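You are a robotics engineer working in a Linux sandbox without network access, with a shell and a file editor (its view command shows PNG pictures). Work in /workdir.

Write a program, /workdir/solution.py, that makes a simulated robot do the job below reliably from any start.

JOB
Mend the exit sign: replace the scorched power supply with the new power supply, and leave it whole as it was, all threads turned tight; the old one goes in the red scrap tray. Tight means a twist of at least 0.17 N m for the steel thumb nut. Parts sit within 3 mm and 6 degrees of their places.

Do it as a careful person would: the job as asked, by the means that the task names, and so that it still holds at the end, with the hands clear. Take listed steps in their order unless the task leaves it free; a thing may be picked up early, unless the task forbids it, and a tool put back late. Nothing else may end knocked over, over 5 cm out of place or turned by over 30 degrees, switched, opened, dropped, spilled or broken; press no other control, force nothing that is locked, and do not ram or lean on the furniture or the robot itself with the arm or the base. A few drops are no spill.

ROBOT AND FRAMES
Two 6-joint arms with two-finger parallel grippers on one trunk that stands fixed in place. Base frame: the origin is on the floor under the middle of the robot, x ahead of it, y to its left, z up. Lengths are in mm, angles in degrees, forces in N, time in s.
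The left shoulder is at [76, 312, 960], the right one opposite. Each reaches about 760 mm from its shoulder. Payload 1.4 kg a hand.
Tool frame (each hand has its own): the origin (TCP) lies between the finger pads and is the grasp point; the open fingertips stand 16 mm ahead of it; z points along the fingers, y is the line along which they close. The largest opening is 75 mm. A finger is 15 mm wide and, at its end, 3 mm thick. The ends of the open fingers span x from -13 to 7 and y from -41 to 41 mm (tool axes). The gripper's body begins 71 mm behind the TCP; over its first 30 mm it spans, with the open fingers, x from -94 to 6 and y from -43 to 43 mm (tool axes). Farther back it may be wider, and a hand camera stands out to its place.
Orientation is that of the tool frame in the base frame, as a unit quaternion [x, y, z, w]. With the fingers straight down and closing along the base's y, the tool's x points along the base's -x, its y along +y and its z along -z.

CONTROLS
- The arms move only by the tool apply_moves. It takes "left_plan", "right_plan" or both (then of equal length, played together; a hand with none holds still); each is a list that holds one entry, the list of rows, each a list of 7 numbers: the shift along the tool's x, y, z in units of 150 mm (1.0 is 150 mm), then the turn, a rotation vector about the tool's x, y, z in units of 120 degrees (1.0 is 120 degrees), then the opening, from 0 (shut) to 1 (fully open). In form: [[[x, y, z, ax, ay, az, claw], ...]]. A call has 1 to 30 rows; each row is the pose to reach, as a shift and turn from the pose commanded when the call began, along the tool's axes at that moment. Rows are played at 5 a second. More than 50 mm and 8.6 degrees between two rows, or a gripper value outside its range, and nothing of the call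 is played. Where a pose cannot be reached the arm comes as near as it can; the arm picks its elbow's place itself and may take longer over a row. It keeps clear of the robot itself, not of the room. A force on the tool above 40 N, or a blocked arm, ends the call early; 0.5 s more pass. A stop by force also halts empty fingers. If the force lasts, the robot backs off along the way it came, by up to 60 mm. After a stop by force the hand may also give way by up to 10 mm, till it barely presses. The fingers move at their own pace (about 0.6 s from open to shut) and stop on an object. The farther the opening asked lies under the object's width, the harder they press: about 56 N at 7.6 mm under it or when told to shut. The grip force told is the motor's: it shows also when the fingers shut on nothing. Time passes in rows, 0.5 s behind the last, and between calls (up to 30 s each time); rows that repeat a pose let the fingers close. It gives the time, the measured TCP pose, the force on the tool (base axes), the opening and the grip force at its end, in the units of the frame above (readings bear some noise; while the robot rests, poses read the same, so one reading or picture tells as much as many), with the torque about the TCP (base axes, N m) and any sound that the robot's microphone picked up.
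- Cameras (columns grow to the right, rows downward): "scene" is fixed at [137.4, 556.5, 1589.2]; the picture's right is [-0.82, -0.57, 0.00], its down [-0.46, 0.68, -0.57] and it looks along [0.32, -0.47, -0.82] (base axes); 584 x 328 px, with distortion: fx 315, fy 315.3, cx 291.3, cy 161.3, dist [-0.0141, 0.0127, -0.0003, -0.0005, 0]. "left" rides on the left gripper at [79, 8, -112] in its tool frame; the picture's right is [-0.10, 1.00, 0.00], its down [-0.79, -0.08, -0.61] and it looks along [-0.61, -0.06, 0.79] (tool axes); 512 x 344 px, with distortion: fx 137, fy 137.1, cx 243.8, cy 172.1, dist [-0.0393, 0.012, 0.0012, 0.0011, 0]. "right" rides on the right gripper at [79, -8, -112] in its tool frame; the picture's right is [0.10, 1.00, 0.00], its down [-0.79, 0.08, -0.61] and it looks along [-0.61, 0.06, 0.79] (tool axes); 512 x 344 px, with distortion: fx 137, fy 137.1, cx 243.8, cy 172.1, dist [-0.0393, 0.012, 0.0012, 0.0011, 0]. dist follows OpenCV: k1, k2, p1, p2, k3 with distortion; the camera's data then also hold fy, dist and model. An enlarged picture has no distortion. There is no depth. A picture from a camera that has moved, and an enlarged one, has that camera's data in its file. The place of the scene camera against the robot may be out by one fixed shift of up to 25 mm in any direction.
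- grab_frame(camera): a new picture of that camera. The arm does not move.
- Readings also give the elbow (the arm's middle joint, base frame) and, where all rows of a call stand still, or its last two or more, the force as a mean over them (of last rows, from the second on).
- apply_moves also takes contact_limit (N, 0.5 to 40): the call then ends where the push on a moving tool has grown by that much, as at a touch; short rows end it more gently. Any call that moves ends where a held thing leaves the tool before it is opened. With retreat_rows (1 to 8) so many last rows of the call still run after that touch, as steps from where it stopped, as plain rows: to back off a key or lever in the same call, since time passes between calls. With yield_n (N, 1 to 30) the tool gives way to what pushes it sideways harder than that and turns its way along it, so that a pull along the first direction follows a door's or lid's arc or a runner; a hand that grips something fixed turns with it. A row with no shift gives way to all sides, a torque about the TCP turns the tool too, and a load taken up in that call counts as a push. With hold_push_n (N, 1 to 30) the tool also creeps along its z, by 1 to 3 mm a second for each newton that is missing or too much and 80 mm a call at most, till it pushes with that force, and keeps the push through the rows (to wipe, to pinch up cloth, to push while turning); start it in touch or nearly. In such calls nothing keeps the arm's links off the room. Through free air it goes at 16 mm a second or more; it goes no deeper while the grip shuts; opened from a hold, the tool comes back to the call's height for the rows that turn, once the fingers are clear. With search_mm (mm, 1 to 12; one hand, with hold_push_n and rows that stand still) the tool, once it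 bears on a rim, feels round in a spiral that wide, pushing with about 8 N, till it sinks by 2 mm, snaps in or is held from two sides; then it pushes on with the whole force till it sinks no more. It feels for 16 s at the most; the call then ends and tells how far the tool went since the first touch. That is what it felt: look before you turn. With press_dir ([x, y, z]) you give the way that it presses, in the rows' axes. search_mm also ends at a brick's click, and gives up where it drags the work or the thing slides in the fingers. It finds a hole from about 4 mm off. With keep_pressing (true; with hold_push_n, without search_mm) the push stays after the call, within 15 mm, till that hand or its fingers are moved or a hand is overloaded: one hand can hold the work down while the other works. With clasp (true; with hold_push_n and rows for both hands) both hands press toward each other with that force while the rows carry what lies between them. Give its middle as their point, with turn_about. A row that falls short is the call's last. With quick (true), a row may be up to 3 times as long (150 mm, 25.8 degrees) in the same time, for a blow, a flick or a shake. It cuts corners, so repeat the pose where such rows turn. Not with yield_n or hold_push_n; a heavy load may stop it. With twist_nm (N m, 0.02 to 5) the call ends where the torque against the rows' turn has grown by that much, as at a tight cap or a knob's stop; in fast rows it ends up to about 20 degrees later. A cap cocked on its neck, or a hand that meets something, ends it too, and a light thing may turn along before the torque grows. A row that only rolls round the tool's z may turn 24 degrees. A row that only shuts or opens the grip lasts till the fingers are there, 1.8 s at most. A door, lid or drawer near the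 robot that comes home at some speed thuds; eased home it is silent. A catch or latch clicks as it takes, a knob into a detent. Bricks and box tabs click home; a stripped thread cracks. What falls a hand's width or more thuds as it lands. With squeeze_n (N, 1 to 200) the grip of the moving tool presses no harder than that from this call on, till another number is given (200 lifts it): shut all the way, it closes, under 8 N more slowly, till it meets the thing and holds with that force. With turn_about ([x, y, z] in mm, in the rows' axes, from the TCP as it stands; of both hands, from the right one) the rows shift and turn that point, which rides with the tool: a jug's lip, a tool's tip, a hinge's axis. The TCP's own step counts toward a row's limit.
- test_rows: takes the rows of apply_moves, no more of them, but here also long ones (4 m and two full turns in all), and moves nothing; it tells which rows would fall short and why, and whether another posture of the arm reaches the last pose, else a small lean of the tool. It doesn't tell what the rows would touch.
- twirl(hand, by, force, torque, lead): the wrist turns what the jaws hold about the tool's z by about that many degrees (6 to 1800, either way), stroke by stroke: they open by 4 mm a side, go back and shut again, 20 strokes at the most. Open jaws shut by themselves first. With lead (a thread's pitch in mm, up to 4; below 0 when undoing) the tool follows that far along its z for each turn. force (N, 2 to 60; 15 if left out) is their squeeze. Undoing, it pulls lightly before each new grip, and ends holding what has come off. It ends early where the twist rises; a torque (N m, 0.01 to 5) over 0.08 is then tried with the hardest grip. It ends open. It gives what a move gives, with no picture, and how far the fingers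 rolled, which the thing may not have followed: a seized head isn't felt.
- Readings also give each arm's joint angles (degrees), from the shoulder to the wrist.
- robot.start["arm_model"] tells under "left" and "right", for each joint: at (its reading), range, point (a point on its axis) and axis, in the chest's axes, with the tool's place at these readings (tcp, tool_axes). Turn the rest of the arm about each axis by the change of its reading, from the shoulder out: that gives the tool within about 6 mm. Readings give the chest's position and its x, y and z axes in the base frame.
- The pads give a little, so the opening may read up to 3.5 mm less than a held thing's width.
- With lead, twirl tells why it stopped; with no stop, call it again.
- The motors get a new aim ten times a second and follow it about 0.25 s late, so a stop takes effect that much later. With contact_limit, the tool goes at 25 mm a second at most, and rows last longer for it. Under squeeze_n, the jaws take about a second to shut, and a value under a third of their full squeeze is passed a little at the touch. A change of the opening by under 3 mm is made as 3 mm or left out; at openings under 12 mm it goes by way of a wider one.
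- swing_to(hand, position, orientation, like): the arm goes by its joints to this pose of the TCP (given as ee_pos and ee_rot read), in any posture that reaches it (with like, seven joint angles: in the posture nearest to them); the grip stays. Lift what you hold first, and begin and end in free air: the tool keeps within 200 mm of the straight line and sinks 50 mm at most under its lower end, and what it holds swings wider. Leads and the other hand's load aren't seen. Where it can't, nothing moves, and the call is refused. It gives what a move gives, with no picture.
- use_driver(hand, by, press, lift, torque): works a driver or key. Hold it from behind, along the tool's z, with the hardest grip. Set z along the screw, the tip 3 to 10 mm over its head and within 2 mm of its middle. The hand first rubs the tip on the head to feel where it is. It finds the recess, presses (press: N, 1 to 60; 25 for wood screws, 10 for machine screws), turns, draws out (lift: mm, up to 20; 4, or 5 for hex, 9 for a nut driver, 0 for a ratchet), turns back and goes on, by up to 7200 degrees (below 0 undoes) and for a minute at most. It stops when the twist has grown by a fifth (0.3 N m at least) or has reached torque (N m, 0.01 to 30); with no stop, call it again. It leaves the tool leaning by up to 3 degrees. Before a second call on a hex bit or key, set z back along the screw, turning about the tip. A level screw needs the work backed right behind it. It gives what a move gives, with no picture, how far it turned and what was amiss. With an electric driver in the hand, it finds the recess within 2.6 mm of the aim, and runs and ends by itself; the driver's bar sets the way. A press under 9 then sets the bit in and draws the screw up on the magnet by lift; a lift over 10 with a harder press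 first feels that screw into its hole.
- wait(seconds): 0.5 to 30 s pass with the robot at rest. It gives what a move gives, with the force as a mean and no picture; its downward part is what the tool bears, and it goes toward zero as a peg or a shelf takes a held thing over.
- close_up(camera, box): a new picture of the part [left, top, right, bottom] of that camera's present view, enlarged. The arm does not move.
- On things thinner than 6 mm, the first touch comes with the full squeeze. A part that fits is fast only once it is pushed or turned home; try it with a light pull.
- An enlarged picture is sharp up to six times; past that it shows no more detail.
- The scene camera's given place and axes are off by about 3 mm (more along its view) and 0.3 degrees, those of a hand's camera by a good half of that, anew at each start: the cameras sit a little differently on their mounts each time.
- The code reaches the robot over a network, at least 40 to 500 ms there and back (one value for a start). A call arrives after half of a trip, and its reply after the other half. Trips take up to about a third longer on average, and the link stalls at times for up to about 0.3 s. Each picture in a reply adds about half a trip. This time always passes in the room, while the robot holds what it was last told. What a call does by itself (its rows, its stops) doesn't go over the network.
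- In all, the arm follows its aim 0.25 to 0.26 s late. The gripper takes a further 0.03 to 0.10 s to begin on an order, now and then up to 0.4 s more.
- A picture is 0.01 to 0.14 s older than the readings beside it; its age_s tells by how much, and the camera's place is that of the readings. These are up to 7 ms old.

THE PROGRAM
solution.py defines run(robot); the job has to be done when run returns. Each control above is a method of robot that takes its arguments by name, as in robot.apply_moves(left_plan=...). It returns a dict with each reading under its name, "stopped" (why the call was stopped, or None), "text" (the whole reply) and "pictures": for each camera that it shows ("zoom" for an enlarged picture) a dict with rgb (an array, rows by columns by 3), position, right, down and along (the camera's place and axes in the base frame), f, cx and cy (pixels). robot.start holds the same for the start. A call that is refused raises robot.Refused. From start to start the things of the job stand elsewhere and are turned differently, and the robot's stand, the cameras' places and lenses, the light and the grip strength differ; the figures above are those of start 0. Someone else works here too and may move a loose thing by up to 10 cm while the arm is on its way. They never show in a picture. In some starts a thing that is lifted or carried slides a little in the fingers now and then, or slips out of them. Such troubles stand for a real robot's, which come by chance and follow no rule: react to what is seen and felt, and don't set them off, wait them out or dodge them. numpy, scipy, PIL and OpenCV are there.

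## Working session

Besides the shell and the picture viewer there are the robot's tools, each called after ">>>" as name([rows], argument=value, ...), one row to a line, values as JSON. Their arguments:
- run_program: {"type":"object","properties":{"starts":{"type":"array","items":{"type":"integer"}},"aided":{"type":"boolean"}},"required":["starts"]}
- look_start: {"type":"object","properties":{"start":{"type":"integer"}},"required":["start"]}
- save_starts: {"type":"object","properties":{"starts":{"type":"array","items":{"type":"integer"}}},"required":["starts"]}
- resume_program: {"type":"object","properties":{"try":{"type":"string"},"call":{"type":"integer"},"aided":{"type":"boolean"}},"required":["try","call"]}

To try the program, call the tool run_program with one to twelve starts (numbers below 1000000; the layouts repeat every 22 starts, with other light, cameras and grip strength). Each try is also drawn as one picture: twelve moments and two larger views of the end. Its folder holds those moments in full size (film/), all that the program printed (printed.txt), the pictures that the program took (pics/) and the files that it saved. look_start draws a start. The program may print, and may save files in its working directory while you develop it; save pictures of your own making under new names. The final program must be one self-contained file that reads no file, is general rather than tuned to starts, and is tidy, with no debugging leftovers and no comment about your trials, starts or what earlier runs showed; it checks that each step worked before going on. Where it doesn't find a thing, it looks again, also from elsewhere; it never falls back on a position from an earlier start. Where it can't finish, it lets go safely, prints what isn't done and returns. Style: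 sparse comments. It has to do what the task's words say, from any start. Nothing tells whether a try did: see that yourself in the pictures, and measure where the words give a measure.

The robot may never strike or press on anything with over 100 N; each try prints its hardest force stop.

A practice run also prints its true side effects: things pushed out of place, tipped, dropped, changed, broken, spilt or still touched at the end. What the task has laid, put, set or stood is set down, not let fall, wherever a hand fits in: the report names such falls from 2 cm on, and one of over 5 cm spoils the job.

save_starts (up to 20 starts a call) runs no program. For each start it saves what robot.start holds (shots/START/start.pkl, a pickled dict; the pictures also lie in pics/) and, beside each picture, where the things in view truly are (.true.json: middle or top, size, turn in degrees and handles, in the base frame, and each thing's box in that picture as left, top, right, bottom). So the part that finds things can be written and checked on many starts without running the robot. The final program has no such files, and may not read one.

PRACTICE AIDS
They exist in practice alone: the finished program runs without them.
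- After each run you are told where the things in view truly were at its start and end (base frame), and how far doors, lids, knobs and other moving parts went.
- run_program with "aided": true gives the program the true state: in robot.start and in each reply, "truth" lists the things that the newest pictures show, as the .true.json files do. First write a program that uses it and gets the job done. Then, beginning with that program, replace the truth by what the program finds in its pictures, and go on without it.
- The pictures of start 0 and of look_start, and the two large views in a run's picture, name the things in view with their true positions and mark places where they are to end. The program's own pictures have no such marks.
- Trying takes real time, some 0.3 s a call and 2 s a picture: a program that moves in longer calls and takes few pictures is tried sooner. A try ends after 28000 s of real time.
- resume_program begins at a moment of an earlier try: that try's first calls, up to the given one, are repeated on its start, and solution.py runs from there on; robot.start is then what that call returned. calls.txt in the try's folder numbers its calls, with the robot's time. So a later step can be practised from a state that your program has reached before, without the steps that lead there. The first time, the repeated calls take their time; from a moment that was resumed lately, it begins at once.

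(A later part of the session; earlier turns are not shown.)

View /workdir/tmp/r_952931_324.png

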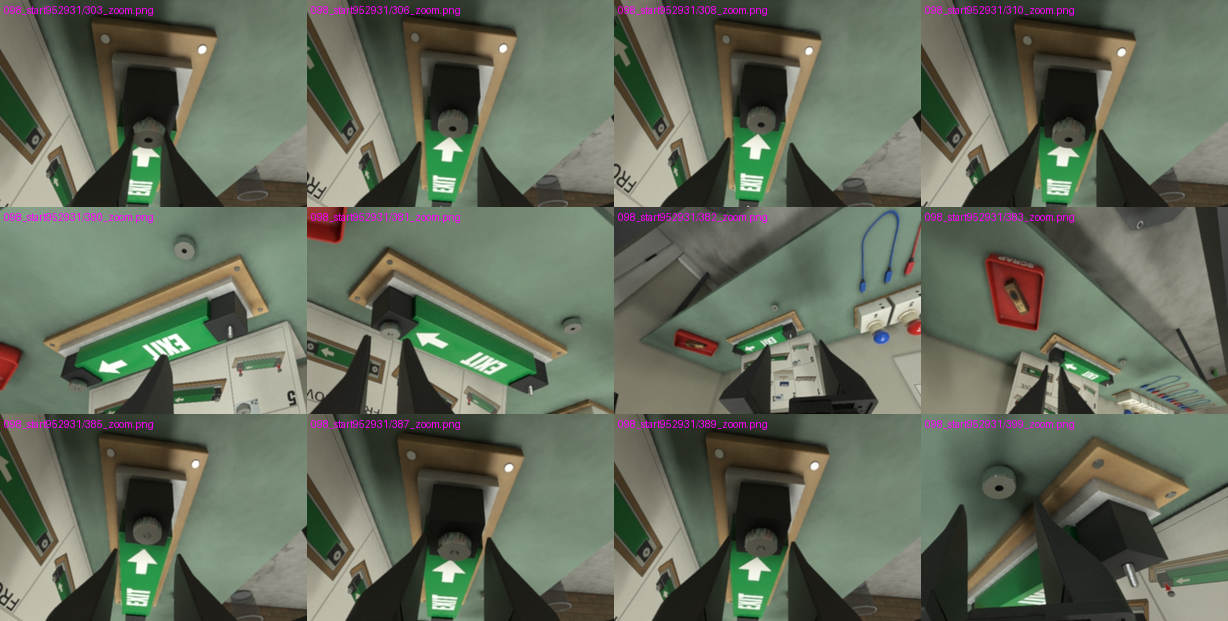

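View /workdir/tmp/r_379244_323.png

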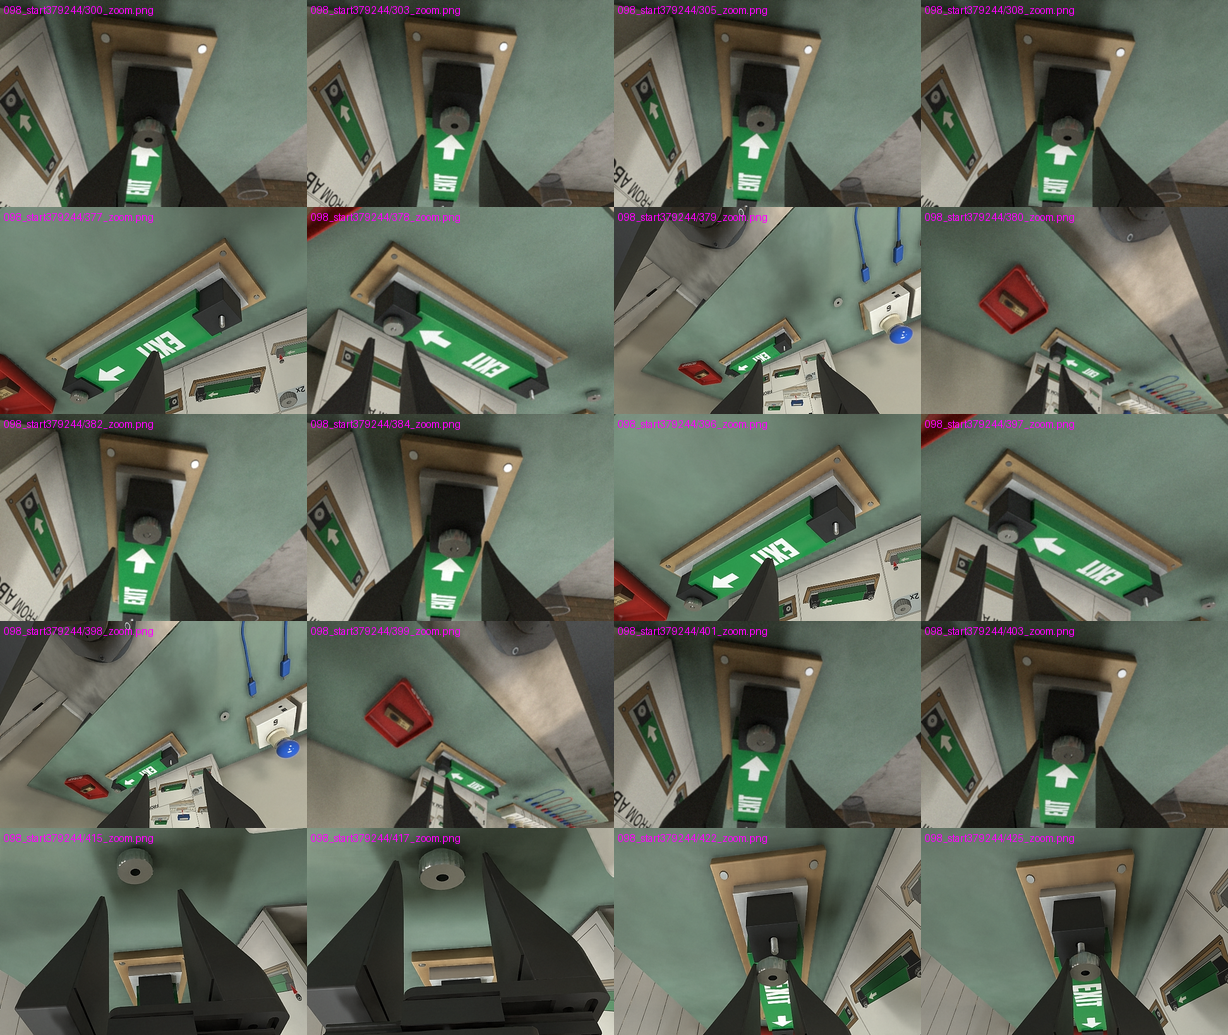

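View /workdir/tmp/r_689665_160.png

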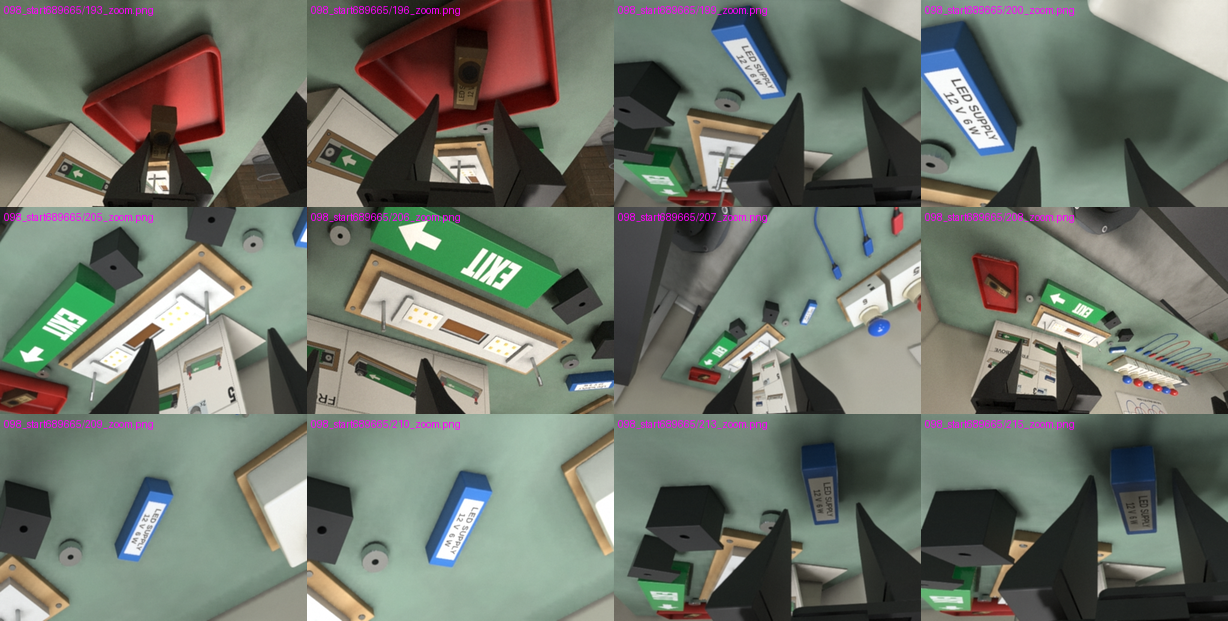

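View /workdir/tmp/r_82824_191.png

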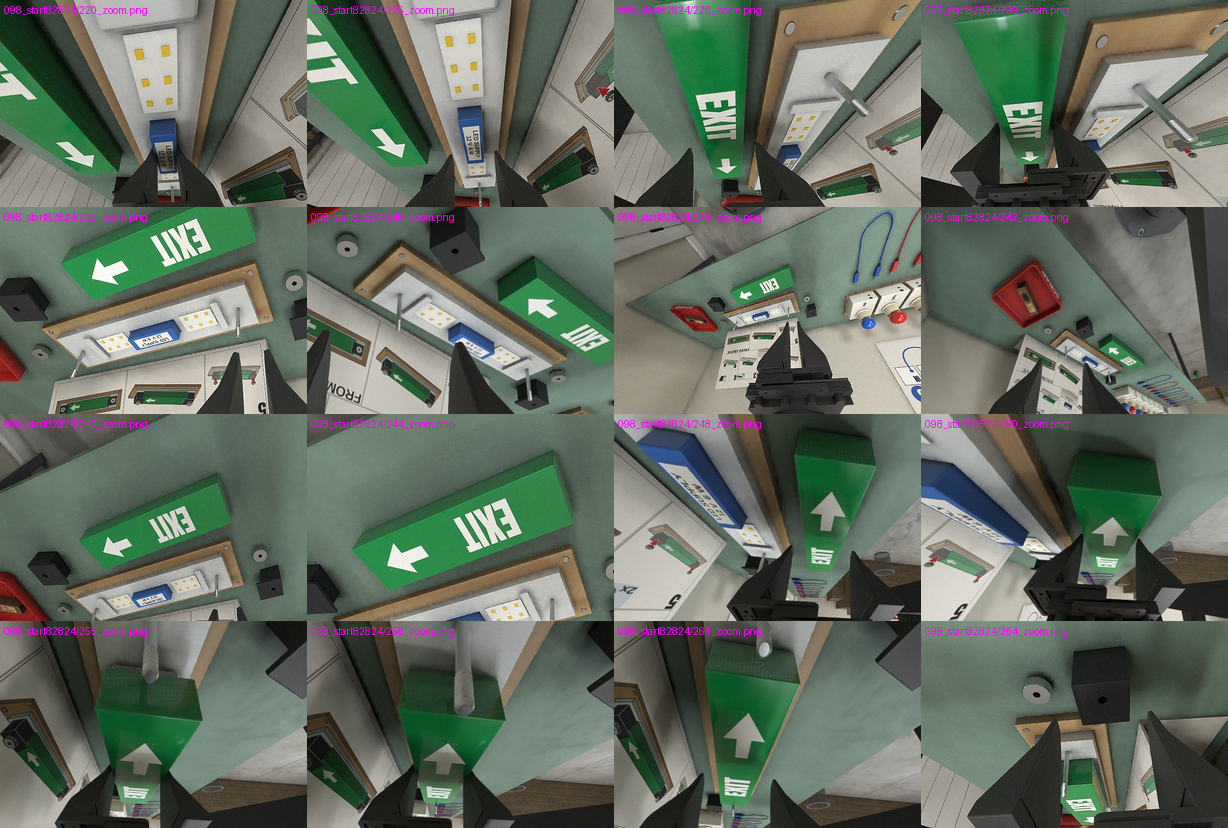

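View /workdir/tmp/r_952931_429.png

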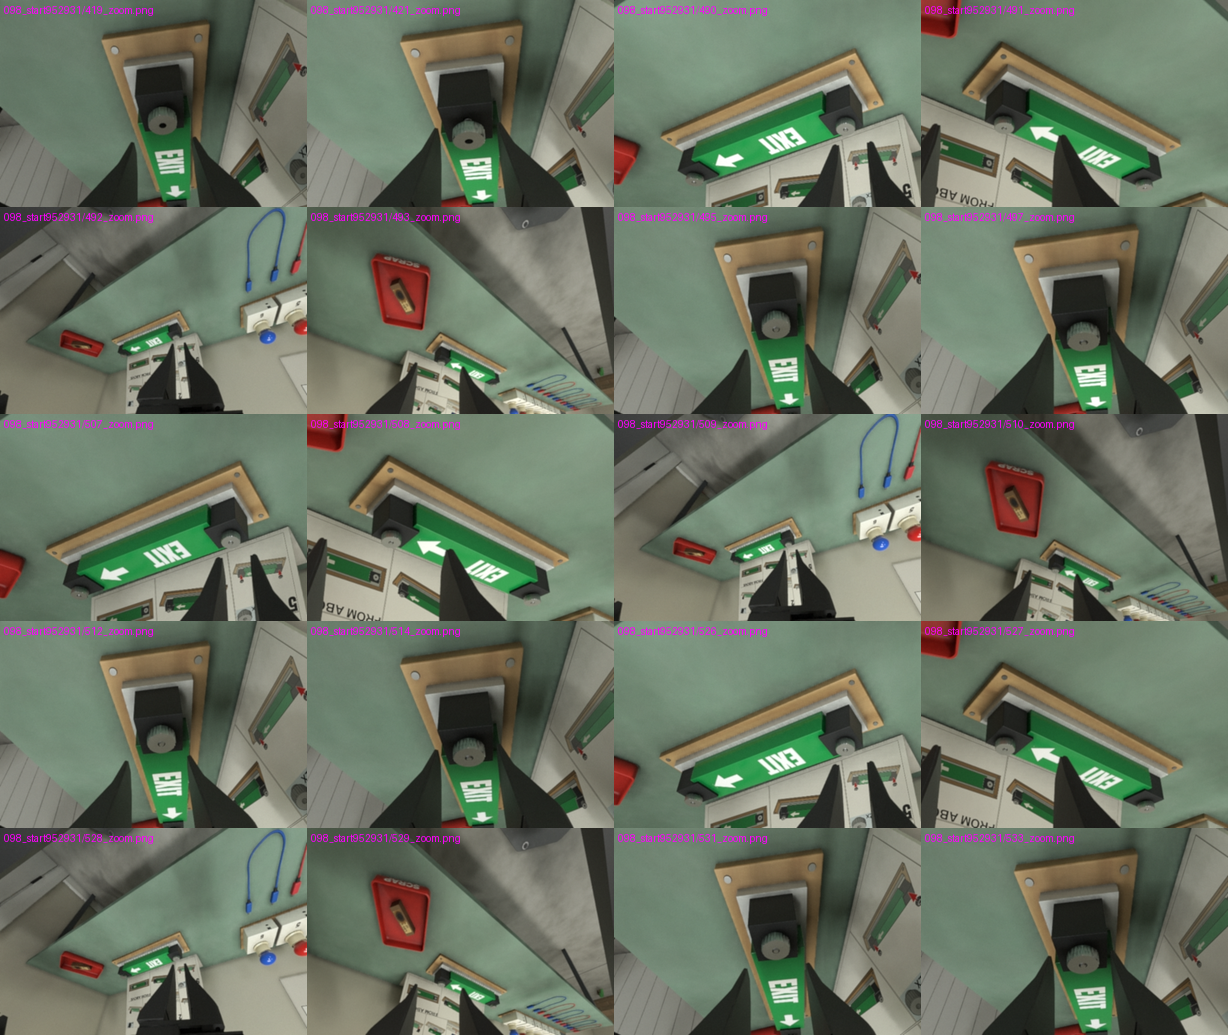

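```bash
cd /workdir && cmp solution.py runs/098_start952931/solution.py && echo "identical to tested build" && python3 -m py_compile solution.py && python3 lint.py; grep -nE "dbg|DEV|probe|tru\(|open\(|pickle|truth" solution.py; grep -nE "^(import|from) " solution.py; tail -12 solution.py
```

```text
identical to tested build
2:import collections
3:import contextlib
4:import copy
5:import functools
6:import itertools
8:import cv2
9:import numpy as np
10:from scipy.spatial.transform import Rotation

def run(robot):
    job = Job(robot)
    steps = job.steps()
    for done, (_, *step) in enumerate(steps):
        try:
            job.attempt(*step)
        except Exception as trouble:
            job.give_up()
            print(f"Stopped: {trouble}. Not done: " + "; ".join(name for name, *_ in steps[done:]) + ".")
            return
    print("The exit sign is mended.")
```

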